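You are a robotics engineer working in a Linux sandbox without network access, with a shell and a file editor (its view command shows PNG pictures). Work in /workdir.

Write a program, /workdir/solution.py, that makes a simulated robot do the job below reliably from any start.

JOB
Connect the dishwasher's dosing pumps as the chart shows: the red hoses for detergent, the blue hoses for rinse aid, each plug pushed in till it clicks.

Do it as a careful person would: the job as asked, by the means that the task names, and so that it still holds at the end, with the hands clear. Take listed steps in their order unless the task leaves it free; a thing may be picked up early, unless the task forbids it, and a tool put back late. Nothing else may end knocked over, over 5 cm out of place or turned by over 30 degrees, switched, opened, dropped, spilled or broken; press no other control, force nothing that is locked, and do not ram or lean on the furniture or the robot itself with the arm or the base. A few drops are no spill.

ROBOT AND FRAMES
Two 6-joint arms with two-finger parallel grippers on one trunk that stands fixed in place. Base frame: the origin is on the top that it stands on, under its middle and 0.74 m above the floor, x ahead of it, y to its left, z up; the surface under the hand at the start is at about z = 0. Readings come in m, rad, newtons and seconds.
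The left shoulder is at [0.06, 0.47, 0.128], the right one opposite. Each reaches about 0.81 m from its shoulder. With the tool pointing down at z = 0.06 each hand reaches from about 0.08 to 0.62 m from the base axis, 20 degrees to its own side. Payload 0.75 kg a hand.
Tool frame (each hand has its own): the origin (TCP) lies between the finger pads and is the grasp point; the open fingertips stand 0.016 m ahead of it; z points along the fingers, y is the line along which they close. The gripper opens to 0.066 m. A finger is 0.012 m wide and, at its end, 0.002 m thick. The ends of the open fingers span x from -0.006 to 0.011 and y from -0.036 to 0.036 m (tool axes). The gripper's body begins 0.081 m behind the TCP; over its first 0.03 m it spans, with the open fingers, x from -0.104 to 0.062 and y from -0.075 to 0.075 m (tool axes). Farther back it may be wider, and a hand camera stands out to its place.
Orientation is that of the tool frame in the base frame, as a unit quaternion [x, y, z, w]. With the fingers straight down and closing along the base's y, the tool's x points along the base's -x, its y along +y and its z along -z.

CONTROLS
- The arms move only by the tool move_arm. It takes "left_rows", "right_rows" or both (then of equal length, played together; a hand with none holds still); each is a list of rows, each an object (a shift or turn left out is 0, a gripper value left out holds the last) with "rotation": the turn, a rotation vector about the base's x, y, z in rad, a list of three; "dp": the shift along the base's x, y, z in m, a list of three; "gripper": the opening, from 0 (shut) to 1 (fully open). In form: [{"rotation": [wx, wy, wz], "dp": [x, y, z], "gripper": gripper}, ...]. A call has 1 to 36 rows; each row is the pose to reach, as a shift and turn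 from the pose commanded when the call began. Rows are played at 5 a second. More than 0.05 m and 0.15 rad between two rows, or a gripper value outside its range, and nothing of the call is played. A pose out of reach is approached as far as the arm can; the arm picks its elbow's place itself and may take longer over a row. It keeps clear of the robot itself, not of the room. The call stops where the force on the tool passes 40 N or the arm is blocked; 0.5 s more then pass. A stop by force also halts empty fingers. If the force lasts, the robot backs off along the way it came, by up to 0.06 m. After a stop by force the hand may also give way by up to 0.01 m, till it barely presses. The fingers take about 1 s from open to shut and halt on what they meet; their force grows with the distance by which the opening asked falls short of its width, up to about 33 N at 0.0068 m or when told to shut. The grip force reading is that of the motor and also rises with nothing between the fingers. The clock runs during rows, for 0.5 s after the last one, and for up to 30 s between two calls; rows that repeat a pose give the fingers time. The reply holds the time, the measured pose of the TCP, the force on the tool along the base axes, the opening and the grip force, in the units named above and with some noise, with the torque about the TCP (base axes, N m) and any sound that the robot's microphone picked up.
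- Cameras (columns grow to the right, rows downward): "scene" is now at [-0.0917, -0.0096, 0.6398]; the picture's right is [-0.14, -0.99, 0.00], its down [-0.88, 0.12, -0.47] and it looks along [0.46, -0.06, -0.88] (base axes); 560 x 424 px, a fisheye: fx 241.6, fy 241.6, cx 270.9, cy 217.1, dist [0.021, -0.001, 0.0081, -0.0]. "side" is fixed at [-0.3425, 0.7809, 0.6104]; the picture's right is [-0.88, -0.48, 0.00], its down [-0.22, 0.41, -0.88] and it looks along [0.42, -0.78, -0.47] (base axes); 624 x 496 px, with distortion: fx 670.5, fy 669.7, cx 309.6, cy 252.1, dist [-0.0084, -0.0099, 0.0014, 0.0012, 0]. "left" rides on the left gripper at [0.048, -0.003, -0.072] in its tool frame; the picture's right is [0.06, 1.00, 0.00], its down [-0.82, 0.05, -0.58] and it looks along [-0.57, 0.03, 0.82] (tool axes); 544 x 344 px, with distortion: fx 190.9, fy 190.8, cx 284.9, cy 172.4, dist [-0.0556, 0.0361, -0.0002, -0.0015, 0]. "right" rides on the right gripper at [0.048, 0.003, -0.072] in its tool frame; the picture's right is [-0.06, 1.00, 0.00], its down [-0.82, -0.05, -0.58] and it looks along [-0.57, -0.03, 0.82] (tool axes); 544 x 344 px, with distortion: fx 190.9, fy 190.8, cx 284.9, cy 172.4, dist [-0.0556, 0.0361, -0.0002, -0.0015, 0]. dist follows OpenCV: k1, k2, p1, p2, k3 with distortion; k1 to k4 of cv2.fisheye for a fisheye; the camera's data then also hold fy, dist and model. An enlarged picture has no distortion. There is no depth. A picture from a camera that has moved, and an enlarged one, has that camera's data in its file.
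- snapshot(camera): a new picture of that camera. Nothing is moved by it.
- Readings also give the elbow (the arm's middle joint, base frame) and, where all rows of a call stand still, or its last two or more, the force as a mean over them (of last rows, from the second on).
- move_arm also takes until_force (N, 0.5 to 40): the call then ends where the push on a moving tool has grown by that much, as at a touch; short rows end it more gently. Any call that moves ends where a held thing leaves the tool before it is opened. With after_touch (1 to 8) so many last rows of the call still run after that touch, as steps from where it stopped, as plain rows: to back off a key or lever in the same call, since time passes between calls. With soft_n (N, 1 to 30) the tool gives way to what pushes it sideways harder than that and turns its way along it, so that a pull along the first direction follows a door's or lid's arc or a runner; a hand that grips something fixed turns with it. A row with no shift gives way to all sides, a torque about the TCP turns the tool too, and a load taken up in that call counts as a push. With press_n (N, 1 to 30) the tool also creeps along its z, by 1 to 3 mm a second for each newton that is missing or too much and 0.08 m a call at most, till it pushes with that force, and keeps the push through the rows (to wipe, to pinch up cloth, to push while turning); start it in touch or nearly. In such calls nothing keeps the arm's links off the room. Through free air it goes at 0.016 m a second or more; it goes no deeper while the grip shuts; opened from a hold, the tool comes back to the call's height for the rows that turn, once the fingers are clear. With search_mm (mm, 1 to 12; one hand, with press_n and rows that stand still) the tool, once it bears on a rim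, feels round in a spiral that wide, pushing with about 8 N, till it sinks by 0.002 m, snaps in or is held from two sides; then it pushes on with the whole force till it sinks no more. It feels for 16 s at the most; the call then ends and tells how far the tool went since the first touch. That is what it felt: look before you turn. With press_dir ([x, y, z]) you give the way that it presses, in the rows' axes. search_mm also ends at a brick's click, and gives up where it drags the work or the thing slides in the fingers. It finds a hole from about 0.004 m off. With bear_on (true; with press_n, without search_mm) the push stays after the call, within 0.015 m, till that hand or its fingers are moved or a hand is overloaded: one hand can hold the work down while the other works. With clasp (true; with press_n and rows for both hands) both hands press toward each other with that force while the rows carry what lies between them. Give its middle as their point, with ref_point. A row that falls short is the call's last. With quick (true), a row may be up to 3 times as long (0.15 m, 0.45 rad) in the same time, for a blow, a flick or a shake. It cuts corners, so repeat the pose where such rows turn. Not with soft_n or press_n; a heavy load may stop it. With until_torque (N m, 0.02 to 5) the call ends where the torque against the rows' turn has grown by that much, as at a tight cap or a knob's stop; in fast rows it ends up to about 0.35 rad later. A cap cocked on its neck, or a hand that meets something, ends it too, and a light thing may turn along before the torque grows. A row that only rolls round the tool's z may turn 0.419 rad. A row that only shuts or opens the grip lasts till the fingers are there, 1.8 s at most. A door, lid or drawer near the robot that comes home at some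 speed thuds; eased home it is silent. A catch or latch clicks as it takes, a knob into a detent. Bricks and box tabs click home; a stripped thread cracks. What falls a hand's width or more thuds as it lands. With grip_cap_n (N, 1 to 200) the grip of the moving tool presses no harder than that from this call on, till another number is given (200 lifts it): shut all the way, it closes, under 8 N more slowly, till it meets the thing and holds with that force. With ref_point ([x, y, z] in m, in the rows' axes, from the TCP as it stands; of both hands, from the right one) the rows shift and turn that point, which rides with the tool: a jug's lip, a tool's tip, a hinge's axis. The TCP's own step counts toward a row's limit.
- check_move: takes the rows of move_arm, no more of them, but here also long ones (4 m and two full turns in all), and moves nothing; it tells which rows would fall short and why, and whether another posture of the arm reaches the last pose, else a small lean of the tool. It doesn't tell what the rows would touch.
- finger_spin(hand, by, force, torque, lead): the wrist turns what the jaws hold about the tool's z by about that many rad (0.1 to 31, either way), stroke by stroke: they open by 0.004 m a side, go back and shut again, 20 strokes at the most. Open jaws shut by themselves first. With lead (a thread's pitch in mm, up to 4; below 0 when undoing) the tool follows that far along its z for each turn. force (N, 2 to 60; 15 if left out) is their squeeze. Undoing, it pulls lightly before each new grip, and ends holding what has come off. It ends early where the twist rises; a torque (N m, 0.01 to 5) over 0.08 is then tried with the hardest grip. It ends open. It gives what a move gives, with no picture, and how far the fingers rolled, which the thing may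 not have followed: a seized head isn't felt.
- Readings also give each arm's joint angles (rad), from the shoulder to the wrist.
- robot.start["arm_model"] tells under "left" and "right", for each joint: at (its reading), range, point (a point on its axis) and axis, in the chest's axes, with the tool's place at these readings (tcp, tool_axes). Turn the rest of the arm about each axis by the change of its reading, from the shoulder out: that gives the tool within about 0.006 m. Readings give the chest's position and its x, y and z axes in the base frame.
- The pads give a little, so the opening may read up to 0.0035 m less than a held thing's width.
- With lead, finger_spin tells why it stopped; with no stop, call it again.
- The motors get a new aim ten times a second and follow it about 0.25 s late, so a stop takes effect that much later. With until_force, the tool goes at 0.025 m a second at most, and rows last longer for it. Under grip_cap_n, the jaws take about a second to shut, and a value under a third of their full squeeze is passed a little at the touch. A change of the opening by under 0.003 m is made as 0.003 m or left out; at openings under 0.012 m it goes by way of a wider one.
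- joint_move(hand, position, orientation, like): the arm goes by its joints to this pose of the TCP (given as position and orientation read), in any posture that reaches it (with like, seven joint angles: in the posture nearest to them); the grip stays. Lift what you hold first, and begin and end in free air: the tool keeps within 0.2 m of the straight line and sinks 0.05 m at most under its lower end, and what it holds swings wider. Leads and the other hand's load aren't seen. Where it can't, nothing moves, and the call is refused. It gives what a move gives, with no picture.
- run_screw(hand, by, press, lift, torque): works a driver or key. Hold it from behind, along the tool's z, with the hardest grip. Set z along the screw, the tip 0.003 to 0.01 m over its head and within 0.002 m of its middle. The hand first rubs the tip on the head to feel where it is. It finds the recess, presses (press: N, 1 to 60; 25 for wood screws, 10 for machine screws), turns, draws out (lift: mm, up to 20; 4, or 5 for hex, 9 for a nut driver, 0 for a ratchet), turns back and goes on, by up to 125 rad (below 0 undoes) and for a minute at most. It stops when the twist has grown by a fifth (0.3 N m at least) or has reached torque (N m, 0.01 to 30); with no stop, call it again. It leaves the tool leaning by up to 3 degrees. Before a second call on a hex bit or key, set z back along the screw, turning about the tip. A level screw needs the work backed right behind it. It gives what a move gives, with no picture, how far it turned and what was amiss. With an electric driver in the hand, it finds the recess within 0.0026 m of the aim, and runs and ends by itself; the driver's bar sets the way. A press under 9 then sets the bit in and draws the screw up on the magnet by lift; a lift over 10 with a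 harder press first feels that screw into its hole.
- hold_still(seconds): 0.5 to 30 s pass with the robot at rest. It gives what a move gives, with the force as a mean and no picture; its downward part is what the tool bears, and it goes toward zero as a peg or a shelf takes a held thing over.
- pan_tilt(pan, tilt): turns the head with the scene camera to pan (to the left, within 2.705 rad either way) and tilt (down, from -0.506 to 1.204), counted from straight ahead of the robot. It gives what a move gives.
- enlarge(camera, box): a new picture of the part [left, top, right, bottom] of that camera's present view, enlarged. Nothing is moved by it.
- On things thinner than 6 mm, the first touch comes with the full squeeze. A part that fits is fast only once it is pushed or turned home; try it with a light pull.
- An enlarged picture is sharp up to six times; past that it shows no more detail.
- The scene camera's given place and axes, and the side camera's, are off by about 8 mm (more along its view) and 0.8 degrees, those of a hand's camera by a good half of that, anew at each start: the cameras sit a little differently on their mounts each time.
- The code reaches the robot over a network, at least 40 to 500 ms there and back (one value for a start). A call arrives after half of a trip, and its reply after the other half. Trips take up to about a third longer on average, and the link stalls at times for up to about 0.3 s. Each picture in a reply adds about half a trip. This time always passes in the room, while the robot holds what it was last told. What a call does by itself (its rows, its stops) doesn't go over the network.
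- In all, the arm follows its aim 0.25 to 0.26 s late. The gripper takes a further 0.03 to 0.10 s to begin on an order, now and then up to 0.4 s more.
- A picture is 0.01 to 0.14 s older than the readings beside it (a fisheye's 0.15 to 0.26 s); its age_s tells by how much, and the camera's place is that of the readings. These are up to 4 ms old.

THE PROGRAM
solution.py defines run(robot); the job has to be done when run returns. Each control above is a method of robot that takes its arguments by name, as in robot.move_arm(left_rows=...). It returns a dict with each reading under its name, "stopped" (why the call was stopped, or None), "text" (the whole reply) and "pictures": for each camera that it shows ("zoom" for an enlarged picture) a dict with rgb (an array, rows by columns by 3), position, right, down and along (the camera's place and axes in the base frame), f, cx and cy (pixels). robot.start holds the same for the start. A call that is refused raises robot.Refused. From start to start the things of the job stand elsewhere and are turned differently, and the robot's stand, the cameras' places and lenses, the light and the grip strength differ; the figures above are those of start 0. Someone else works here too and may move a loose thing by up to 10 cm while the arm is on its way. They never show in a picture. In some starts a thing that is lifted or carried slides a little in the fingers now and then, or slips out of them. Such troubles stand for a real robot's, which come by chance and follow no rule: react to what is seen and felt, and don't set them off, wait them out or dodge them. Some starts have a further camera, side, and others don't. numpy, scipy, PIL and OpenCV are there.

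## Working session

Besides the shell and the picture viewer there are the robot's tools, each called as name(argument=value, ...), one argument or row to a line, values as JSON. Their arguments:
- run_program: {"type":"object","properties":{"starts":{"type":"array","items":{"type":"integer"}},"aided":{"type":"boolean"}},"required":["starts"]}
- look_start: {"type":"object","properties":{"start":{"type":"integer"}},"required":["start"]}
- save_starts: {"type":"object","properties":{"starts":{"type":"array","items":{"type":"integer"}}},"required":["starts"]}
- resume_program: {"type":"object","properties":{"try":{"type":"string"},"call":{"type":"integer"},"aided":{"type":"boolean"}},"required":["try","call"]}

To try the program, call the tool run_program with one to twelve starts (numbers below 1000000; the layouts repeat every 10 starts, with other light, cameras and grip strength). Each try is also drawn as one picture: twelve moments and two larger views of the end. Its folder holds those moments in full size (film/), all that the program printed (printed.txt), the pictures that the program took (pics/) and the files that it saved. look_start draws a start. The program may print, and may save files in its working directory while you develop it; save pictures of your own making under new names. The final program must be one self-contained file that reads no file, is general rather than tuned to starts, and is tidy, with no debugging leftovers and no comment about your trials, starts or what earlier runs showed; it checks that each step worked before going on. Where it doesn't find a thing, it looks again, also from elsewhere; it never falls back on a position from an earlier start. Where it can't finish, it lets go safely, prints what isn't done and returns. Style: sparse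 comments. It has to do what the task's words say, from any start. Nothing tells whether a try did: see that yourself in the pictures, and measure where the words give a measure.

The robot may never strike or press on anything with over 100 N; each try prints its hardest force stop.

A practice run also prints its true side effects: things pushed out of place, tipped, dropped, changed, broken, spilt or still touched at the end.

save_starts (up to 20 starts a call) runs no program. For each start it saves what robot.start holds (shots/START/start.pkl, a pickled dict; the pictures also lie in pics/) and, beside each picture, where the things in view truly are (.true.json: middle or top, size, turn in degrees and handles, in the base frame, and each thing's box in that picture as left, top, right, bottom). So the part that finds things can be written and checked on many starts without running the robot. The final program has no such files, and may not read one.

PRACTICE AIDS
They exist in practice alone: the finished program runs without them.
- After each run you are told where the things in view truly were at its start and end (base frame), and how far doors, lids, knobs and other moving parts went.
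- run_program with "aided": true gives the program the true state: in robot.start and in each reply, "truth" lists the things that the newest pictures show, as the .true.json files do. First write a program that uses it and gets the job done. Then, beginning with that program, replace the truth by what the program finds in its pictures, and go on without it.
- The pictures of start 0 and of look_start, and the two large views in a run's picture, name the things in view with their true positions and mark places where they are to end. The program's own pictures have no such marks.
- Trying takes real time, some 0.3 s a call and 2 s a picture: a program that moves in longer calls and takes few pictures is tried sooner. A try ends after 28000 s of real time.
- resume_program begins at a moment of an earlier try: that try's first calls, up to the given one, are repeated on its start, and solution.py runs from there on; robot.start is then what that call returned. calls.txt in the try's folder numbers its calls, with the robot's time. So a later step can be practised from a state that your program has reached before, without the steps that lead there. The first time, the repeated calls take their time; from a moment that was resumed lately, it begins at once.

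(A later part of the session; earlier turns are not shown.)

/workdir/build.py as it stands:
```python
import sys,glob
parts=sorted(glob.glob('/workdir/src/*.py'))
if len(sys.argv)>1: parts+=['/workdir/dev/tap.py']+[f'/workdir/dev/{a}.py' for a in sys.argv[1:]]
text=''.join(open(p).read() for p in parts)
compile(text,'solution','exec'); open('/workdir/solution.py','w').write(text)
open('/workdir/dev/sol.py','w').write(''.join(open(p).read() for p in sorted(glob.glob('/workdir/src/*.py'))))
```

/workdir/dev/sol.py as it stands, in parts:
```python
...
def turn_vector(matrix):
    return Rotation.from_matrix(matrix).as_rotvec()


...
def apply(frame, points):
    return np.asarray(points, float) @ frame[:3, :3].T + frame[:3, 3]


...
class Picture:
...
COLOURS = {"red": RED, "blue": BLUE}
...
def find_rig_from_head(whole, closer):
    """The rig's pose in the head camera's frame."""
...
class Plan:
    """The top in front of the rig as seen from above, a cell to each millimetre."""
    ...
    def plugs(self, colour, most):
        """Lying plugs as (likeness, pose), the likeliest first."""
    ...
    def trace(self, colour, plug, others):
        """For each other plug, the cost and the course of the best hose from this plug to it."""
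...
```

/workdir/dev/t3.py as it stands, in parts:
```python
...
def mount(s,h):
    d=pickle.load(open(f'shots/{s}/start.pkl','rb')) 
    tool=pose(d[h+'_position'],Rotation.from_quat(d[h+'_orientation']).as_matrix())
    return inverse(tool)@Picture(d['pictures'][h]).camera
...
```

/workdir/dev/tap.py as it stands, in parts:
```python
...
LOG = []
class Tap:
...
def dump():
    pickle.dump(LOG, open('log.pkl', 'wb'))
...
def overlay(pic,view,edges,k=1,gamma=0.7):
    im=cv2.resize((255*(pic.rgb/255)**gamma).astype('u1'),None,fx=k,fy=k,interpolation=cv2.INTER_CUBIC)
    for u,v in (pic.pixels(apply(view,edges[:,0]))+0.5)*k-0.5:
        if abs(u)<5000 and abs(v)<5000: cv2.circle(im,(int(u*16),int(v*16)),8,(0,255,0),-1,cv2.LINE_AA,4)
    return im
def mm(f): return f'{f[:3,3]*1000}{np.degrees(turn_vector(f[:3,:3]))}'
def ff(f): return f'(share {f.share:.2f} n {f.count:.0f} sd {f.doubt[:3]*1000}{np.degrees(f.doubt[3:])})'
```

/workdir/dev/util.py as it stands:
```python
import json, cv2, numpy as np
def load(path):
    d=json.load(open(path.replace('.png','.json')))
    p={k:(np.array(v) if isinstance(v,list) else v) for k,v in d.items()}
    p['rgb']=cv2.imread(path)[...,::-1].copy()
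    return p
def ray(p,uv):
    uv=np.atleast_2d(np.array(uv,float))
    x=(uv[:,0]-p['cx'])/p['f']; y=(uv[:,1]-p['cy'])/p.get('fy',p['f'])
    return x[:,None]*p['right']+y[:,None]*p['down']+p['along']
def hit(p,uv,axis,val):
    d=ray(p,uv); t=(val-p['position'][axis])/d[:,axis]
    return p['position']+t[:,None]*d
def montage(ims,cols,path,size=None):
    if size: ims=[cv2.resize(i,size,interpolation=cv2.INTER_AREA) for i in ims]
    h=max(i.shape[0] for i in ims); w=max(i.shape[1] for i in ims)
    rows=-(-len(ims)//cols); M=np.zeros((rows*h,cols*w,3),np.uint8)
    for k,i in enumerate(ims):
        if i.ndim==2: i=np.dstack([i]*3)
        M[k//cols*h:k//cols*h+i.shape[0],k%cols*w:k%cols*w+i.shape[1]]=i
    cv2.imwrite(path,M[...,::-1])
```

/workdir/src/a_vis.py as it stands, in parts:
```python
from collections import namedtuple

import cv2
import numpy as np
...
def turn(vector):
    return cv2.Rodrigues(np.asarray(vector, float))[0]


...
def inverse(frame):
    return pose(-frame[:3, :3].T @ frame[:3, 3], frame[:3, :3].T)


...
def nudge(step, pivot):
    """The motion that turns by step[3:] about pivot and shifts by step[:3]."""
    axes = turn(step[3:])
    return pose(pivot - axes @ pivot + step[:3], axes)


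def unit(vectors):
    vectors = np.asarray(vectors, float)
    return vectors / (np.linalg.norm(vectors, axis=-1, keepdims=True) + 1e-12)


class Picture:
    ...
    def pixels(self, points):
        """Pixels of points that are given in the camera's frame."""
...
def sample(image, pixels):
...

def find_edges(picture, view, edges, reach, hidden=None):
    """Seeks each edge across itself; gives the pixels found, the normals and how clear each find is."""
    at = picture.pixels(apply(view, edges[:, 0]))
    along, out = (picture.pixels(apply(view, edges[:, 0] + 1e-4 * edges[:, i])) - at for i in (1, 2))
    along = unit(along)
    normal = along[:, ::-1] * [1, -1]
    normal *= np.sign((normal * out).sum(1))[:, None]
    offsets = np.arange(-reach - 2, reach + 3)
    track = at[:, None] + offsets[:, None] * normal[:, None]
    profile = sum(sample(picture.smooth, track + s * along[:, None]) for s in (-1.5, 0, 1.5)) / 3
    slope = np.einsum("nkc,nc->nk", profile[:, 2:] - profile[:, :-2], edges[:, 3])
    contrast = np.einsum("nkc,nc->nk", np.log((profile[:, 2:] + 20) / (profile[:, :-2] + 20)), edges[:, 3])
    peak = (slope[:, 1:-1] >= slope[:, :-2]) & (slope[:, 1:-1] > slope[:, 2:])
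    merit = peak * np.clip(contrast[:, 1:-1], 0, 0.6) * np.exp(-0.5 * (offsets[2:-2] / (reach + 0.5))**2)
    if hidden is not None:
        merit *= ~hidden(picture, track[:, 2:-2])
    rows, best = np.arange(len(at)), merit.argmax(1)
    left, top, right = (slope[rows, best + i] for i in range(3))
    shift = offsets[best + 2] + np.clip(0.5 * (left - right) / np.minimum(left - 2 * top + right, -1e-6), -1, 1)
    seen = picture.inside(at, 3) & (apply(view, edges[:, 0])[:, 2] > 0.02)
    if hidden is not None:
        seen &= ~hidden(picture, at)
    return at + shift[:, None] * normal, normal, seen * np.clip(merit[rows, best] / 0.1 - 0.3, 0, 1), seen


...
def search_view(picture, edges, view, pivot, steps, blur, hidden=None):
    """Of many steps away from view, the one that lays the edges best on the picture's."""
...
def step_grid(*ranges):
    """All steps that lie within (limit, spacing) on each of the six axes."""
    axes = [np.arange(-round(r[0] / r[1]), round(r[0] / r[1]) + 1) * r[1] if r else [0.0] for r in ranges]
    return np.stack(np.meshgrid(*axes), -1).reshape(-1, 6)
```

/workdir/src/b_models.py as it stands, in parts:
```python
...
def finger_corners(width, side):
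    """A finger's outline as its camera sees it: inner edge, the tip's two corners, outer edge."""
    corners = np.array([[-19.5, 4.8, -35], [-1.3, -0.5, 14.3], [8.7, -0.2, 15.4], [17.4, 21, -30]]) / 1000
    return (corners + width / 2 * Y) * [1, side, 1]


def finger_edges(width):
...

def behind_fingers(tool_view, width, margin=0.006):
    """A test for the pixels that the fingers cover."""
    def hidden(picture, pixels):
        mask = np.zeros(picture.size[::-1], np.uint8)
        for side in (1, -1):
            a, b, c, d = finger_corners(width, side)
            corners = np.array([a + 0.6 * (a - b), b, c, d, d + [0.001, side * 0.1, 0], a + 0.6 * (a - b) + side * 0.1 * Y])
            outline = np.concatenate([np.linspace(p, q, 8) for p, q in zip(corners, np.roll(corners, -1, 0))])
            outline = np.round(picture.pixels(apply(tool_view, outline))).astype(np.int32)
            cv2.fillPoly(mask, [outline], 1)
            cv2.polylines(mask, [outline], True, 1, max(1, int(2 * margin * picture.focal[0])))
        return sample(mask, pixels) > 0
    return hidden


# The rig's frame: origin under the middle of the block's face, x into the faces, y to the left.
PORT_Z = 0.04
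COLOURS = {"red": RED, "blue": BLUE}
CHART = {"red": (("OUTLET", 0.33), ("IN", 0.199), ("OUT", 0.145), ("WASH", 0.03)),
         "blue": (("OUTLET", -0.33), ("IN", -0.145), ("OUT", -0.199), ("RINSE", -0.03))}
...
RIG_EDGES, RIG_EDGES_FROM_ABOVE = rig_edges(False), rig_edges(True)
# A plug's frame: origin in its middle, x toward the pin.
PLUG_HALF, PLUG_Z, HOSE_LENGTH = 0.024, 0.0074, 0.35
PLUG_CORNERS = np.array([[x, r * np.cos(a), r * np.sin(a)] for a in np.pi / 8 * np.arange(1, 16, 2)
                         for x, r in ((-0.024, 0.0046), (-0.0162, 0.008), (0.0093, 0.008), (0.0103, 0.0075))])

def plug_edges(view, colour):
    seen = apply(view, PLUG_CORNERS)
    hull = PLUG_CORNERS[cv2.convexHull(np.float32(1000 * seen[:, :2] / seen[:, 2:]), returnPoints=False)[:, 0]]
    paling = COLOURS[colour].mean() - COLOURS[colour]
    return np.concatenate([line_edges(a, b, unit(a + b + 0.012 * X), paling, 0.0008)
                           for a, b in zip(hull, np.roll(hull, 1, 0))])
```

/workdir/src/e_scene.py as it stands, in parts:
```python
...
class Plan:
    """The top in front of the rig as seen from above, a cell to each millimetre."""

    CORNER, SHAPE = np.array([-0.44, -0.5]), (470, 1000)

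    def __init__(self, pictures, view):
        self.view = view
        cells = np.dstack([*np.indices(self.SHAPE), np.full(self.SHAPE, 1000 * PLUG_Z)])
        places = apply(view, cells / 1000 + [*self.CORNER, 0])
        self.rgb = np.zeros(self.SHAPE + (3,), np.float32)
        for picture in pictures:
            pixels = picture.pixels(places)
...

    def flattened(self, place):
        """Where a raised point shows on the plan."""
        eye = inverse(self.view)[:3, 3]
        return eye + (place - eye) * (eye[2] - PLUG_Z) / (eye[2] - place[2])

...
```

```bash
cd /workdir; cat > dev/s2.py <<'E'
import sys,pickle,glob,time,json; sys.path.insert(0,'dev')
from sol import *
from util import load,montage
np.set_printoptions(precision=1,suppress=True,linewidth=200)
def draw(plan,plugs,courses):
    im=np.ascontiguousarray(plan.rgb.astype('u1')); px=lambda p:np.round(1000*(np.asarray(p)[...,:2]-plan.CORNER)[...,::-1]).astype(np.int32)
    for c in courses: cv2.polylines(im,[px(c)],False,(255,255,0),1)
    for p in plugs: cv2.arrowedLine(im,tuple(px(apply(p,-0.024*X))),tuple(px(apply(p,0.024*X))),(0,255,0),1)
    return im[::-1,::-1]
if __name__=='__main__':
  ims=[]
  for d in sorted(glob.glob('runs/014_start*')):
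    s=int(d.split('start')[1]); whole=Picture(load(sorted(glob.glob(d+'/pics/*_scene.png'))[-1])); ps=[Picture(load(f)) for f in sorted(glob.glob(d+'/pics/*_zoom.png'))[:2]]
    t0=time.time(); fit=find_rig_from_head(whole,ps); rig=whole.camera@fit.view; t1=time.time(); plan=Plan(ps,fit.view); P=[];C=[]
    print(s,rig[:3,3]*1000,np.degrees(turn_vector(rig[:3,:3])),round(fit.share,2))
    T=np.array([t['centre'][:2] for t in json.load(open(f'shots/{s%10}/pics/000_scene.true.json'))['things'] if 'plug' in t['name']])
    for c in COLOURS:
        f=plan.plugs(c,6); pl=[p for _,p in f[:4]]; P+=pl
        tr=plan.trace(c,pl[0],pl[1:]); k=int(np.argmin([t[0] for t in tr])); rest=[p for i,p in enumerate(pl[1:]) if i!=k]; t2=plan.trace(c,rest[0],rest[1:])
        C+=[tr[k][1],t2[0][1]]
        print('  ',c,[round(float(a),2) for a,_ in f],[round(float(t[0])) for t in tr+t2],len(tr[k][1])*5-5,len(t2[0][1])*5-5)
    A=np.array([p[:2,3] for p in P])+[0.245 if s%10==6 else 0.3,0.02]; e=np.array([T[np.linalg.norm(T-a,axis=1).argmin()]-a for a in A])*1000; print('   err',e.mean(0),e.std(0),round(t1-t0,1),round(time.time()-t1,1))
    ims.append(draw(plan,P,C)[:,100:900])
  montage([ims[i] for i in (2,3,5,7,8,4)],2,'pics/a.png')
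E
python3 dev/s2.py
```

```text
20 [296.9  26.7  19.6] [0.5 0.1 0.5] 0.69
   red [1.0, 1.0, 0.99, 0.98, 0.7, 0.7] [7, 40, 343, 9] 375 380
   blue [1.0, 0.99, 0.99, 0.98, 0.73, 0.72] [9, 6500, 4362, 11] 380 385
   err [-2.1  0.5] [0.8 0.7] 1.0 4.1
21 [286.8  30.9  11.3] [0.1 0.5 0.3] 0.69
   red [1.0, 1.0, 0.99, 0.99, 0.72, 0.71] [8, 1089, 2016, 9] 375 380
   blue [1.0, 1.0, 1.0, 0.94, 0.7, 0.7] [1077, 7, 1995, 9] 375 380
   err [-1.4 -0.5] [0.7 0.5] 1.0 4.5
22 [302.5  13.5  -1.9] [-0.2 -0.7  0.2] 0.7
   red [1.0, 1.0, 1.0, 1.0, 0.7, 0.7] [15, 12, 9, 255] 350 330
   blue [1.0, 1.0, 0.99, 0.98, 0.69, 0.69] [592, 8, 1402, 9] 375 380
   err [-1.  -0.2] [0.7 0.4] 1.0 4.5
23 [293.8  20.9  -7.4] [ 0.3  0.6 -0.4] 0.71
   red [1.0, 0.99, 0.99, 0.95, 0.69, 0.68] [168, 8, 17, 7] 375 375
   blue [1.0, 1.0, 1.0, 0.99, 0.71, 0.69] [9, 998, 1945, 10] 375 380
   err [-1.   0.5] [0.9 0.9] 1.0 4.6
24 [301.3  42.2   9. ] [ 1.5 -0.7  0.3] 0.69
   red [0.99, 0.99, 0.99, 0.98, 0.68, 0.68] [111, 7, 629, 6] 375 370
   blue [1.0, 1.0, 0.99, 0.98, 0.7, 0.7] [8, 2995, 1636, 10] 375 380
   err [-0.7 -0.1] [0.8 0.8] 0.9 4.6
25 [309.9  23.3 -12.1] [ 0.3 -0.4 -0.4] 0.7
   red [0.99, 0.99, 0.98, 0.98, 0.71, 0.71] [25, 9, 28, 9] 380 380
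   blue [0.98, 0.98, 0.91, 0.88, 0.69, 0.69] [9, 421, 441, 10] 380 380
   err [-2.2  0.1] [1.  0.9] 0.9 4.7
28 [311.   18.8 -23.9] [-0.5  0.2  0.3] 0.71
   red [1.0, 1.0, 0.98, 0.98, 0.72, 0.71] [10, 266, 995, 11] 380 380
   blue [1.0, 1.0, 1.0, 0.99, 0.7, 0.7] [9, 1143, 2042, 10] 380 380
   err [-2.1 -0.6] [0.3 1.3] 1.0 4.6
29 [293.9  14.   11.1] [ 0.2 -0.3 -0.3] 0.65
   red [1.0, 0.99, 0.99, 0.99, 0.71, 0.69] [354, 54, 157, 68] 275 265
   blue [1.0, 1.0, 1.0, 1.0, 0.7, 0.7] [9, 1257, 2061, 9] 375 380
   err [-1.2 -0.2] [1.  0.8] 0.9 3.9
36 [257.4  27.2  10.6] [ 0.7 -0.8 -0. ] 0.71
   red [1.0, 1.0, 0.99, 0.99, 0.72, 0.71] [934, 11, 1691, 8] 375 375
   blue [1.0, 1.0, 1.0, 0.99, 0.69, 0.69] [8, 898, 1846, 8] 375 375
   err [ 3.6 -0.6] [0.5 1. ] 0.8 4.4
37 [293.4  20.8  10. ] [-0.2 -0.1  1. ] 0.71
   red [0.99, 0.99, 0.98, 0.98, 0.72, 0.71] [9, 1337, 2227, 10] 380 380
   blue [1.0, 0.99, 0.99, 0.97, 0.71, 0.7] [9, 206, 991, 10] 380 380
   err [-2.2 -0.4] [0.4 1.8] 1.0 4.6
```

View /workdir/pics/a.png

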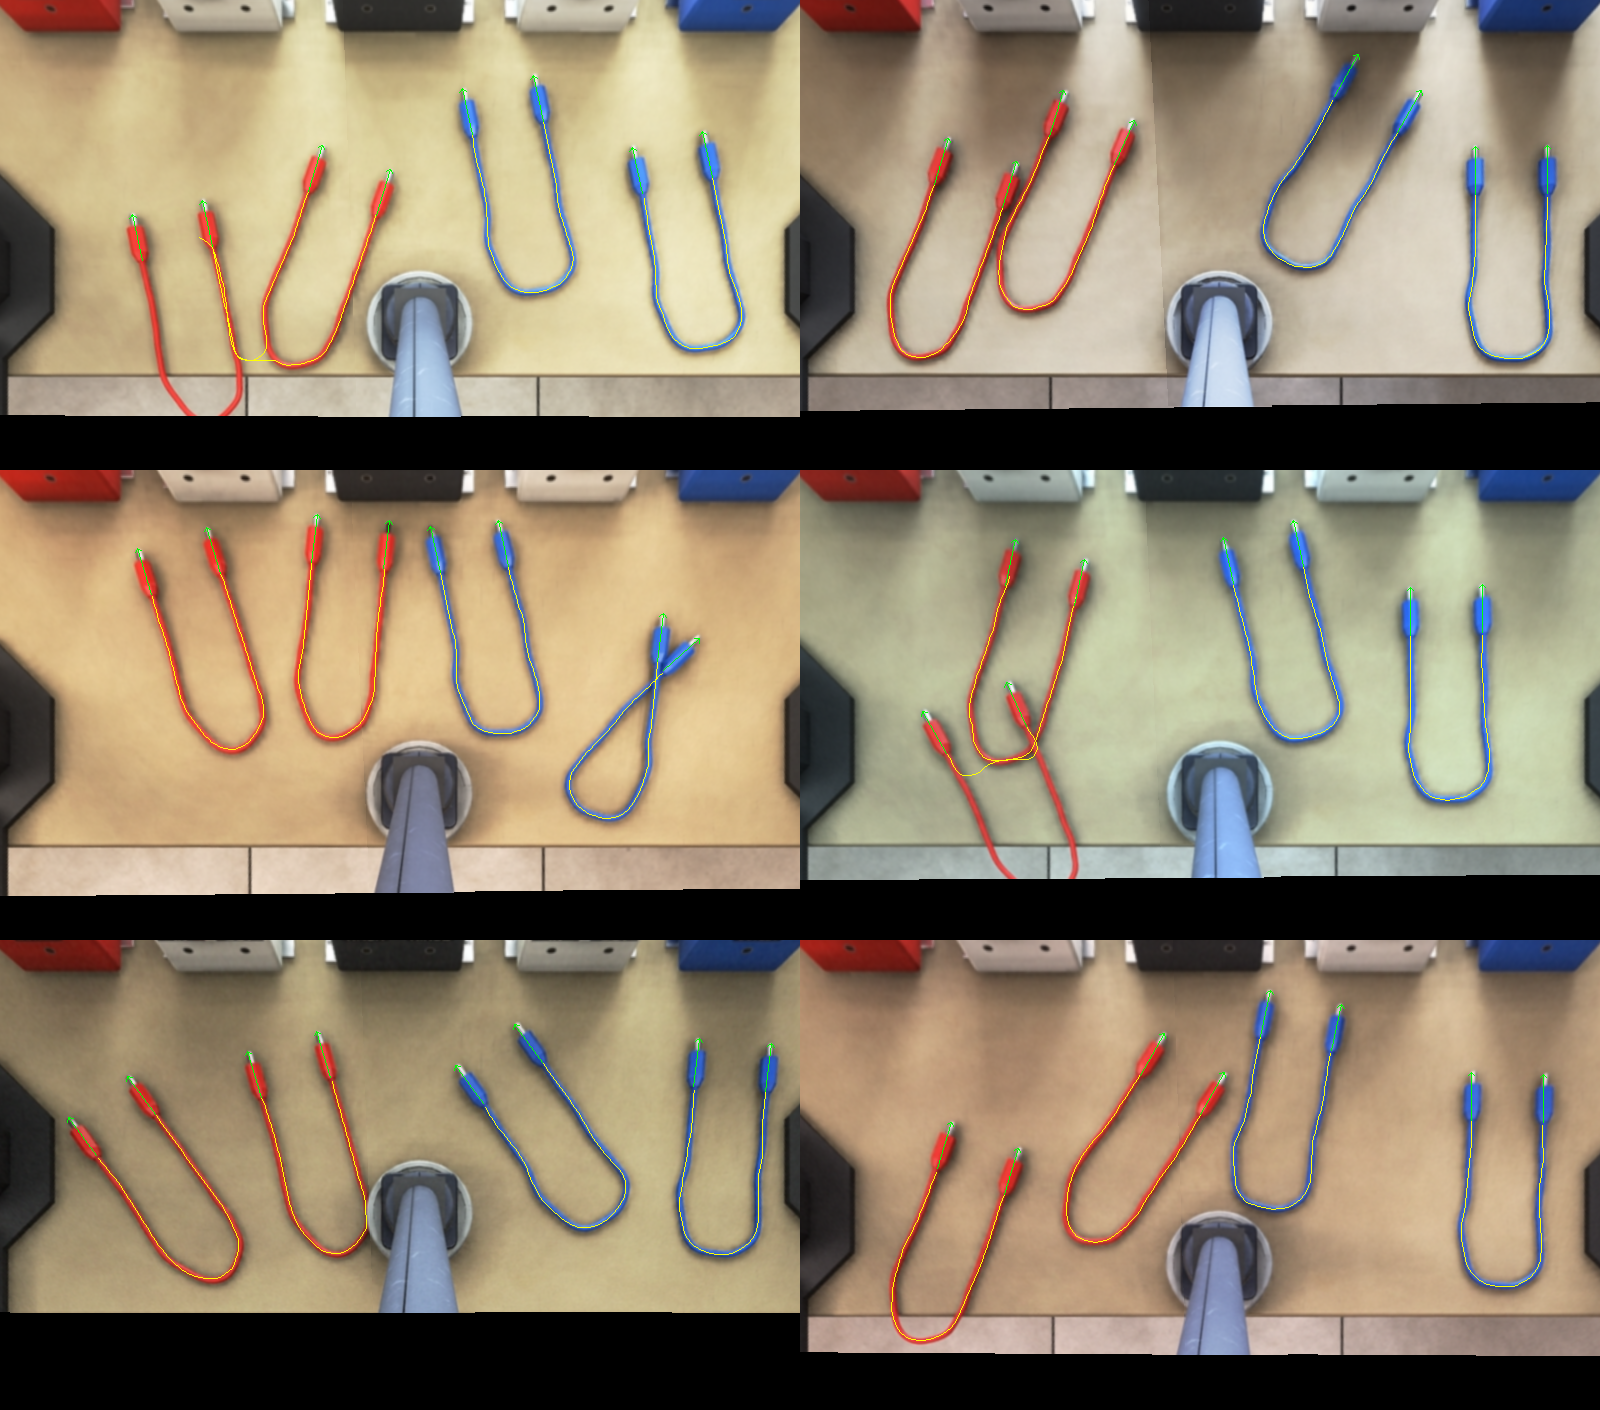

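```bash
cd /workdir; sed -i 's/HOSE_LENGTH = 0.024, 0.0074, 0.35/HOSE_LENGTH = 0.024, 0.0074, 0.38/' src/b_models.py
python3 - <<'E'
s=open('src/b_models.py').read()
i=s.index('def behind_fingers'); j=s.index("\n\n# The rig's frame")
s=s[:i]+'''def finger_outlines(width):
    outlines = []
    for side in (1, -1):
        a, b, c, d = finger_corners(width, side)
        root, wide = a + 0.6 * (a - b), 0.1 * side * Y
        corners = np.array([root, b, c, d, d + wide + 0.001 * X, root + wide])
        outlines.append(np.concatenate([np.linspace(p, q, 8) for p, q in zip(corners, np.roll(corners, -1, 0))]))
    return outlines
'''+s[j:]
s=s.replace('''def plug_edges(view, colour):
    seen = apply(view, PLUG_CORNERS)
    hull = PLUG_CORNERS[cv2.convexHull(np.float32(1000 * seen[:, :2] / seen[:, 2:]), returnPoints=False)[:, 0]]
''','''def plug_outline(view):
    seen = apply(view, PLUG_CORNERS)
    return PLUG_CORNERS[cv2.convexHull(np.float32(1000 * seen[:, :2] / seen[:, 2:]), returnPoints=False)[:, 0]]


def plug_edges(view, colour):
    hull = plug_outline(view)
''')
open('src/b_models.py','w').write(s)
s=open('src/a_vis.py').read()
s=s.replace('''def find_edges(''','''def behind(outlines, margin=0.006):
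    """A test for the pixels that these outlines, in the camera's frame, cover."""
    def hidden(picture, pixels):
        mask = np.zeros(picture.size[::-1], np.uint8)
        for outline in outlines:
            outline = np.round(picture.pixels(outline)).astype(np.int32)
            cv2.fillPoly(mask, [outline], 1)
            cv2.polylines(mask, [outline], True, 1, max(1, int(2 * margin * picture.focal[0])))
        return sample(mask, pixels) > 0
    return hidden


def find_edges(''')
open('src/a_vis.py','w').write(s)
E
cat > src/c_arm.py <<'E'


def difference(a, b):
    return np.append(a[:3, 3] - b[:3, 3], turn_vector(a[:3, :3] @ b[:3, :3].T))


def moved(frame, step):
    step = np.append(step, np.zeros(3))
    return pose(frame[:3, 3] + step[:3], turn(step[3:6]) @ frame[:3, :3])


class Arm:
    """One arm. Its joints are soft and stick, so each aim leads its joint by the width of that play."""

    JOINTS = [0, 1, 3, 4, 5, 6]
    STIFFNESS = np.array([150, 300, 250, 80, 70, 10])

    def __init__(self, robot, side):
        self.robot, self.side = robot, side
        model = robot.start["arm_model"][side]
        chest = np.array(robot.start["chest position"])
        self.rest = np.array(model["at"])[self.JOINTS]
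        self.hinges = np.array(model["point"])[self.JOINTS] + chest
        self.axes = unit(np.array(model["axis"])[self.JOINTS])
        self.rest_tcp = np.array(model["tcp"]) + chest
        self.read(robot.start)
        self.aim, self.sag = self.tool, np.zeros(6)

    def read(self, reply):
        self.tool = pose(reply[self.side + "_position"],
                         Rotation.from_quat(reply[self.side + "_orientation"]).as_matrix())
        self.joints = np.array(reply[self.side + "_joint angles"])[self.JOINTS]
        self.width = reply[self.side + "_width"]
        self.force = np.array(reply[self.side + "_wrist_force"])
        self.stopped, self.heard = reply.get("stopped"), str(reply.get("heard", ""))

    def jacobian(self, joints):
        frame, axes, hinges = np.eye(4), [], []
        for axis, hinge, angle in zip(self.axes, self.hinges, joints - self.rest):
            axes.append(frame[:3, :3] @ axis)
            hinges.append(apply(frame, hinge))
            frame = frame @ nudge(np.append(np.zeros(3), axis * angle), hinge)
        return np.vstack([np.cross(axes, apply(frame, self.rest_tcp) - np.array(hinges)).T, np.transpose(axes)])

    def play(self, tool):
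        reach = np.linalg.norm(tool[:2, 3] - self.hinges[0, :2])
        return np.array([0.0025, 0.003 + 0.028 * reach, 0.007, 0.002, 0.003, 0.001])

    def rows(self, aims):
        steps = [difference(aim, self.aim) for aim in aims]
        return [{"dp": step[:3].tolist(), "rotation": step[3:].tolist()} for step in steps]

    def send(self, aims, gripper=None):
        for first in range(0, len(aims), 36):
            rows = self.rows(aims[first:first + 36])
            if gripper is not None:
                rows[0]["gripper"] = gripper
            self.read(self.robot.move_arm(**{self.side + "_rows": rows}))
            self.aim = aims[first:first + 36][-1]
            if self.stopped:
                self.aim, self.sag = self.tool, np.zeros(6)
                break

    def go(self, goals, gripper=None, pace=0.03):
        place, joints, aims = self.tool, self.joints, []
        for goal in goals:
            whole = difference(goal, place)
            count = int(max(np.linalg.norm(whole[:3]) / pace, np.linalg.norm(whole[3:]) / 0.1)) + 1
            for _ in range(count):
                change = np.linalg.lstsq(self.jacobian(joints), whole / count, rcond=0.005)[0]
                place, joints = moved(place, whole / count), joints + change
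                way = np.sign(change) * (abs(change) > 0.0008)
                aims.append(moved(place, self.sag + self.jacobian(joints) @ (way * self.play(place))))
        before = self.joints
        self.send(aims + aims[-1:], gripper)
        if not self.stopped:
            jacobian, play = self.jacobian(self.joints), self.play(self.tool)
            lead, sag = np.linalg.solve(jacobian, np.column_stack([difference(self.aim, self.tool), self.sag])).T
            went = (abs(self.joints - before) > 0.001) & (way != 0)
            self.sag = jacobian @ np.where(went, lead - way * play, np.clip(sag, lead - play, lead + play))

    def press(self, force, point, mend):
        """Adds a force at a point, by the lead that each joint needs for it, and shifts the aim by mend."""
        jacobian = self.jacobian(self.joints)
        wrench = np.append(force, np.cross(point - self.tool[:3, 3], force))
        step = jacobian @ (jacobian.T @ wrench / self.STIFFNESS) + mend
        self.send([moved(self.aim, step * share) for share in (0.5, 1, 1)])

    def relax(self):
        step = difference(moved(self.tool, self.sag), self.aim)
        self.send([moved(self.aim, step * share) for share in (0.35, 0.7, 1)])

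    def grip(self, opening):
        self.send([self.aim] * 2, opening)
E
cat > src/d_hand.py <<'E'


def facing(yaw, tilt):
    """The axes of a hand that points down, leant forward by tilt and turned by yaw."""
    return turn(yaw * Z) @ turn(-tilt * Y) @ np.diag([-1.0, 1, -1])


def heading(frame):
    return np.arctan2(frame[1, 0], frame[0, 0])


class Hand:
    """An arm with its camera. Poses are in the rig's frame, and sights of the rig correct the readings."""

    def __init__(self, robot, side):
        self.robot, self.side, self.arm = robot, side, Arm(robot, side)
        self.lens = Picture(robot.start["pictures"][side])
        self.mount = inverse(self.arm.tool) @ self.lens.camera
        self.tool_view = inverse(self.mount)
        self.rig, self.error = np.eye(4), np.zeros(6)
        self.held = None

    @property
    def pose(self):
        return moved(inverse(self.rig) @ self.arm.tool, self.error)

    @property
    def view(self):
        return self.tool_view @ inverse(self.pose)

    def reading(self, goal):
        return self.rig @ moved(goal, -self.error)

    def go(self, *goals, gripper=None, within=np.inf, pace=0.03):
        """Passes through the goals, and tells whether it got to the last."""
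        for _ in range(4):
            self.arm.go([self.reading(goal) for goal in goals], gripper, pace)
            goals, gripper = goals[-1:], None
            miss = np.linalg.norm(difference(goals[0], self.pose)[:3])
            if miss < within or self.arm.stopped:
                break
        return not self.arm.stopped and miss < within + 0.003

    def shoot(self, around=None, half=0.5):
        """A picture from the hand, whole or enlarged around a place."""
        if around is None:
            picture = Picture(self.robot.snapshot(camera=self.side)["pictures"][self.side])
        else:
            half = half * np.array([1, 0.63]) * self.lens.focal
            middle = np.clip(self.lens.pixels(apply(self.view, around)), half, self.lens.size - half)
            box = [int(v) for v in (*(middle - half), *(middle + half))]
            picture = Picture(self.robot.enlarge(camera=self.side, box=box)["pictures"]["zoom"])
        self.arm.tool = picture.camera @ inverse(self.mount)
        return picture

    def fingers(self):
        return [apply(self.tool_view, outline) for outline in finger_outlines(self.arm.width)]

    def find_fingers(self):
        pictures = [self.shoot(), self.shoot(self.pose[:3, 3], 0.45)]
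        edges, lens = finger_edges(self.arm.width), np.array([0.0476, self.mount[1, 3], -0.071])
        view = inverse(pose(lens, self.mount[:3, :3]))
        start = search_view(pictures[0], edges, view, lens, step_grid(*[(0.012, 0.002)] * 3, 0, 0, 0), 2)
        fit = fit_view(pictures, lambda _: edges, view, lens, [0.004] * 3 + [0.006] * 3, [0.03, 0.015, 0.006],
                       start=start)
        if fit.share > 0.55:
            self.tool_view = fit.view
        return fit.share > 0.55

    def find_rig(self, pictures, doubt):
        view, pivot, outlines = self.view, self.pose[:3, 3], self.fingers()
        if self.held is not None:
            outlines.append(apply(self.tool_view @ self.held, plug_outline(self.tool_view @ self.held)))
        far, hidden = 0.08 - pivot[0], behind(outlines)
        edges = RIG_EDGES[abs(RIG_EDGES[:, 0, 1] - pivot[1]) < 1.3 * far]
        spacing = min(0.01 * far, doubt / 3)
        steps = step_grid((doubt / 2, doubt / 4), (2 * doubt, spacing), (2 * doubt, spacing), 0, 0, 0)
        start = search_view(pictures[0], edges, view, pivot, steps, 1.3, hidden)
        fit = fit_view(pictures, lambda _: edges, view, pivot, [doubt] * 3 + [3 * doubt] * 3,
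                       [0.015, 0.01, 0.007, 0.005, 0.003], hidden, start)
        found = fit.share > 0.4 and fit.count > 30
        if found:
            self.error = difference(inverse(fit.view) @ self.tool_view, inverse(self.rig) @ self.arm.tool)
        return found

    def find_plug(self, picture, colour, guess, spread, search):
        """The pose of a plug near a guess, or None."""
        view, hidden, origin = self.view @ guess, behind(self.fingers(), 0), np.zeros(3)
        start = search_view(picture, plug_edges(view, colour), view, origin, step_grid(*search),
                            0.007 * picture.focal[0], hidden)
        fit = fit_view([picture], lambda v: plug_edges(v, colour), view, origin, spread,
                       [0.025, 0.015, 0.01, 0.005, 0.005], hidden, start)
        return inverse(self.view) @ fit.view if fit.share > 0.45 else None
E
python3 - <<'E'
s=open('/workdir/src/e_scene.py').read()
s=s.replace('''    def flattened(''','''    def crowding(self, plug):
        """How much lies where the fingers would come down beside a plug."""
        places = np.stack(np.meshgrid(np.arange(-16, 8), np.r_[-16:-10, 11:17], 0), -1) / 1000
        return self.at(sum(self.tints.values()), apply(plug, places)).mean()

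    def flattened(''')
s+='''
    def pairs(self, colour, plugs):
        """The plugs two by two as the hoses join them, each pair with its hose's cost and course."""
        links = {}
        for i in range(len(plugs) - 1):
            for j, link in enumerate(self.trace(colour, plugs[i], plugs[i + 1:]), i + 1):
                links[i, j] = link
        ways = [way for way in combinations(links, len(plugs) // 2) if len(set(sum(way, ()))) == 2 * len(way)]
        return {pair: links[pair] for pair in min(ways, key=lambda way: sum(min(links[p][0], 60) for p in way))}
'''
s=s.replace("CORNER, SHAPE = np.array([-0.44, -0.5]), (470, 1000)","CORNER, SHAPE = np.array([-0.47, -0.5]), (500, 1000)")
open('/workdir/src/e_scene.py','w').write(s)
s=open('/workdir/src/a_vis.py').read()
s=s.replace("from collections import namedtuple\n","from collections import namedtuple\nfrom itertools import combinations\n")
open('/workdir/src/a_vis.py','w').write(s)
E
cat > src/f_job.py <<'E'


TILT = np.radians(35)
SEATED = 0.014
HEAD_BOXES = ([85, 110, 290, 335], [250, 110, 455, 335])


def grasp(tilt):
    """The hand's pose in the frame of the plug that it takes, its fingertips just clear of the top."""
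    axes = facing(0, tilt)
    return pose(np.array([-0.008, 0, -0.0058]) - axes @ [0.0087, 0, 0.0154], axes)


def seated(y):
    return pose([SEATED - PLUG_HALF, y, PORT_Z])


def loop(a, b):
    """Roughly where a hose comes to lie between two ports."""
    angles = np.linspace(0, np.pi, 40)
    depth = np.sqrt((HOSE_LENGTH / 2.2)**2 - ((a - b) / 2)**2)
    return np.column_stack([-0.034 - depth * np.sin(angles)**0.7, (a + b) / 2 + (a - b) / 2 * np.cos(angles)])


class Job:
    def __init__(self, robot):
        self.robot = robot
        self.hands = {"red": Hand(robot, "left"), "blue": Hand(robot, "right")}
        self.done = {"red": [], "blue": []}
        self.ready = set()

    def park(self, hand):
        home = pose([0.2, hand.arm.hinges[0, 1], 0.3], facing(0, 0.3))
        over = moved(hand.pose, max(0, 0.14 - hand.pose[2, 3]) * np.array([-0.3, 0, 1]))
        hand.go(over, inverse(hand.rig) @ home)

    def head_pictures(self):
        return [Picture(self.robot.enlarge(camera="scene", box=box)["pictures"]["zoom"]) for box in HEAD_BOXES]

    def prepare(self):
        for hand in self.hands.values():
            self.park(hand)
        self.robot.pan_tilt(pan=0, tilt=1.15)
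        whole = Picture(self.robot.snapshot(camera="scene")["pictures"]["scene"])
        fit = find_rig_from_head(whole, self.head_pictures())
        self.head_view, rig, along = fit.view, whole.camera @ fit.view, whole.camera[:3, 2]
        rig = pose(rig[:3, 3] - along * rig[2, 3] / along[2], turn(heading(rig) * Z))
        for hand in self.hands.values():
            hand.rig = rig
            hand.find_fingers()

    def line_up(self, colour):
        """Sets a hand's readings right by a first sight of its pump."""
        hand, y = self.hands[colour], np.mean([y for _, y in CHART[colour][1:3]])
        for back, doubt in ((0.11, 0.015), (0.06, 0.003)):
            goal = pose([-back, y, 0.03 + 0.8 * back], facing(0, TILT))
            hand.go(goal, gripper=1, within=0.008)
            hand.find_rig([hand.shoot(), hand.shoot([0, y, 0.065], 0.6)], doubt)
        self.park(hand)

    def choose(self):
        """The next plug and its port."""
        plan = self.plan = Plan(self.head_pictures(), self.head_view)
        loose = {c: [p for likeness, p in plan.plugs(c, 4 - len(self.done[c])) if likeness > 0.76] for c in COLOURS}
        options = []
        for colour, plugs in loose.items():
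            done, ports = self.done[colour], [y for _, y in CHART[colour]]
            links = [link for link in (ports[:2], ports[2:]) if not set(link) <= set(done)]
            if not plugs or not links:
                continue
            if len(done) % 2:
                port = next(y for link in links if done[-1] in link for y in link if y != done[-1])
                costs = [cost for cost, _ in plan.trace(colour, seated(done[-1]), plugs)]
                options.append((-10, colour, plugs[np.argmin(costs)], port))
                continue
            for pair in plan.pairs(colour, plugs) if len(plugs) > 1 else ():
                ends = sorted((plugs[i] for i in pair), key=lambda p: p[1, 3])
                rest = [p for ps in loose.values() for p in ps if not any(p is end for end in ends)]
                for link in links:
                    course = loop(*link)
                    covers = sum(np.exp(-(((course - p[:2, 3])**2).sum(1).min() / 0.03**2)) for p in rest)
                    astray = abs(np.mean(link) - np.mean([p[1, 3] for p in ends]))
                    for end, port in zip(ends, sorted(link)):
                        travel = np.linalg.norm(end[:2, 3] - [-0.03, port])
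                        options.append((0.1 * covers + 2 * astray + 0.3 * travel + plan.crowding(end), colour, end, port))
        return min(options, key=lambda option: option[0])[1:] if options else None

    def pick(self, colour, plug):
        hand, hold = self.hands[colour], grasp(TILT)
        if not hand.go(moved(plug @ hold, 0.1 * Z), moved(plug @ hold, 0.03 * Z), gripper=0.45, within=0.004):
            return False
        for height, search in ((0.005, (0.01, 0.002)), (0, (0.004, 0.002))):
            plug = hand.find_plug(hand.shoot(plug[:3, 3], 0.45), colour, plug,
                                  [0.006, 0.006, 0.002, 0.01, 0.015, 0.08], [search, search, 0, 0, 0, (0.1, 0.05)])
            if plug is None or not hand.go(moved(plug @ hold, height * Z), within=0.002 if height else 0.0012):
                return False
        hand.arm.grip(0)
        hand.held = inverse(hand.pose) @ plug
        hand.held[1, 3] = 0
        return self.check_grip(colour)

    def check_grip(self, colour):
        hand = self.hands[colour]
        if not 0.012 < hand.arm.width < 0.0165:
            return False
        guess = hand.pose @ hand.held
        plug = hand.find_plug(hand.shoot(guess[:3, 3], 0.3), colour, guess, [0.002, 0.0005, 0.001, 0.01, 0.02, 0.015],
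                              [(0.006, 0.001), (0.001, 0.001), (0.003, 0.001), 0, (0.15, 0.05), 0])
        if plug is not None:
            hand.held = inverse(hand.pose) @ plug
        return plug is not None

    def insert(self, colour, y):
        hand, port = self.hands[colour], np.array([0, y, PORT_Z])

        def at(depth, aside=(0, 0)):
            return pose(port + [depth - PLUG_HALF, *aside]) @ inverse(hand.held)

        def depth():
            return apply(hand.pose @ hand.held, PLUG_HALF * X)[0]

        def sight(doubt):
            return self.check_grip(colour) and hand.find_rig([hand.shoot(port + 0.018 * Z, 0.6)], doubt)

        start = hand.pose
        lifted = moved(start, [min(0, at(-0.03)[0, 3] - start[0, 3]), 0, 0.045])
        hand.go(lifted, moved(at(-0.035), 0.012 * Z), at(-0.03), within=0.004, pace=0.02)
        if not sight(0.004):
            return False
        for attempt in range(6):
            hand.go(at(-0.014), within=0.0015)
            if not sight(0.0015):
                return False
            hand.go(at(-0.002), within=0.0007)
            sag = hand.arm.sag
            for aside in ((0, 0), (0, 0), (0, 0.001), (0.001, -0.0005), (-0.001, -0.0005)):
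                hand.go(at(depth() + 0.003, aside))
                if depth() > 0.004:
                    break
            hand.arm.sag = sag
            clicked = depth() > 0.004 and self.push(hand)
            hand.arm.relax()
            if clicked:
                return True
        return False

    def push(self, hand):
        line = hand.pose
        for _ in range(12):
            mend = (0.7 * difference(line, hand.pose) * [0, 1, 1, 1, 1, 1]).reshape(2, 3) @ hand.rig[:3, :3].T
            hand.arm.press(4 * hand.rig[:3, 0], apply(hand.arm.tool @ hand.held, 0.02 * X), mend.ravel())
            if hand.arm.heard:
                return True
            if hand.arm.stopped or np.linalg.norm(hand.arm.force) > 36:
                break
        return False

    def let_go(self, hand):
        hand.arm.grip(0.45)
        hand.held = None
        hand.go(moved(hand.pose, [-0.012, 0, 0.03]), pace=0.015)

    def set_down(self, hand):
        plug = hand.pose @ hand.held
        down = pose([min(plug[0, 3], -0.08), plug[1, 3], PLUG_Z + 0.002], turn(heading(plug) * Z)) @ inverse(hand.held)
        hand.go(moved(down, (plug[2, 3] - PLUG_Z) * Z), moved(down, 0.008 * Z), pace=0.015)
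        hand.go(down)

    def work(self):
        self.prepare()
        for colour in COLOURS:
            self.line_up(colour)
        for _ in range(14):
            choice = self.choose()
            if choice is None:
                break
            colour, plug, port = choice
            hand = self.hands[colour]
            if self.pick(colour, plug):
                if self.insert(colour, port):
                    self.done[colour].append(port)
                else:
                    self.set_down(hand)
            self.let_go(hand)
            self.park(hand)


def run(robot):
    Job(robot).work()
E
cat > dev/dbg.py <<'E'
import io, functools, traceback
OUT = io.StringIO(); SHORT = []
def P(*a): print(f'[{len(LOG)-1}]', *a, file=OUT)
_fit = fit_view; LAST = {}; KEEP = []
def fit_view(pictures, edges_of, *a, **k):
    f = _fit(pictures, edges_of, *a, **k); LAST['fit'] = f
    im = overlay(pictures[-1], f.view, edges_of(f.view))[::-1, ::-1, ::-1]
    cv2.imwrite(f'ov_{len(LOG)-1:03d}.jpg', im)
    return f
def truth_near(hand, p):
    try:
        T = [t for t in hand.robot.last.get('truth', []) if 'plug' in t['name']]
        q = apply(hand.rig, p[:3, 3]); t = min(T, key=lambda t: np.linalg.norm(q - t['centre']))
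        return f"truth {t['centre']} {t['yaw']+90} {t['tilt']}"
    except Exception: return ''
def wrap(cls, name, after):
    f = getattr(cls, name)
    @functools.wraps(f)
    def g(self, *a, **k):
        r = f(self, *a, **k); after(self, r, *a, **k); return r
    setattr(cls, name, g)
def tipof(h): 
    p = h.pose @ h.held; t = apply(p, PLUG_HALF * X); y = min((y for c in CHART.values() for _, y in c), key=lambda y: abs(y - t[1]))
    return (t - [0, y, PORT_Z]) * 1000
def a_go(h, r, *goals, **k):
    P(' go', h.side, goals[-1][:3, 3] * 1000, 'miss', difference(h.pose, goals[-1])[:3] * 1000, 'F', h.arm.force, r, h.arm.stopped or '', h.arm.heard, '' if h.held is None else f'tip {tipof(h)}')
wrap(Hand, 'go', a_go)
wrap(Hand, 'find_fingers', lambda h, r: P('fingers', r, ff(LAST['fit'])))
wrap(Hand, 'find_rig', lambda h, r, *a: P('rig', r, h.error * 1000, ff(LAST['fit']), '' if h.held is None else f'tip {tipof(h)}'))
wrap(Hand, 'find_plug', lambda h, r, *a: P('plug', None if r is None else mm(r) + truth_near(h, r), ff(LAST['fit'])))
wrap(Job, 'check_grip', lambda j, r, c: P('grip', r, j.hands[c].arm.width, mm(grasp(TILT) @ j.hands[c].held)))
def a_press(arm, r, *a):
    h = next(h for h in JOB.hands.values() if h.arm is arm); P('  press', tipof(h), arm.force, arm.heard, arm.stopped or '')
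wrap(Arm, 'press', a_press)
def a_choose(j, r):
    P('CHOOSE', r and (r[0], mm(r[1]), *r[2:])); SHORT.append(f'\n{len(LOG)-1}:' + (f'{r[0][0]}{r[1][:2,3]*1000}>{r[2]}' if r else 'none'))
    im = np.ascontiguousarray(j.plan.rgb.astype('u1')); px = lambda p: np.round(1000 * (np.asarray(p)[..., :2] - Plan.CORNER)[..., ::-1]).astype(np.int32)
    if r: cv2.arrowedLine(im, tuple(px(r[1][:3, 3])), tuple(px([0, r[2]])), (0, 255, 0), 1)
    cv2.imwrite(f'plan_{len(LOG)-1:03d}.jpg', im[::-1, ::-1, ::-1])
wrap(Job, 'choose', a_choose)
wrap(Plan, 'plugs', lambda p, r, c, n: P('plugs', c, [(round(float(a), 2), str(q[:2, 3] * 1000), round(np.degrees(heading(q)))) for a, q in r]))
wrap(Plan, 'trace', lambda p, r, *a: P('trace', [round(float(c)) for c, _ in r]))
for n in ('pick', 'insert', 'push'):
    wrap(Job, n, lambda j, r, *a, n=n: (P(n.upper(), r), SHORT.append(f'{n}={int(bool(r))}')))
_init = Job.__init__
def init(self, robot):
    global JOB; JOB = self; _init(self, robot)
Job.__init__ = init
_run = run
def run(robot):
    try: _run(Tap(robot))
    except Exception: traceback.print_exc(file=OUT); print(traceback.format_exc()[-600:])
    finally:
        dump(); open('dbg.txt', 'w').write(OUT.getvalue()); print(' '.join(SHORT).replace('pick=1 push=1 insert=1','ok').replace('\n','|')[-900:])
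E
python3 build.py dbg
```

```text
(no output)
```

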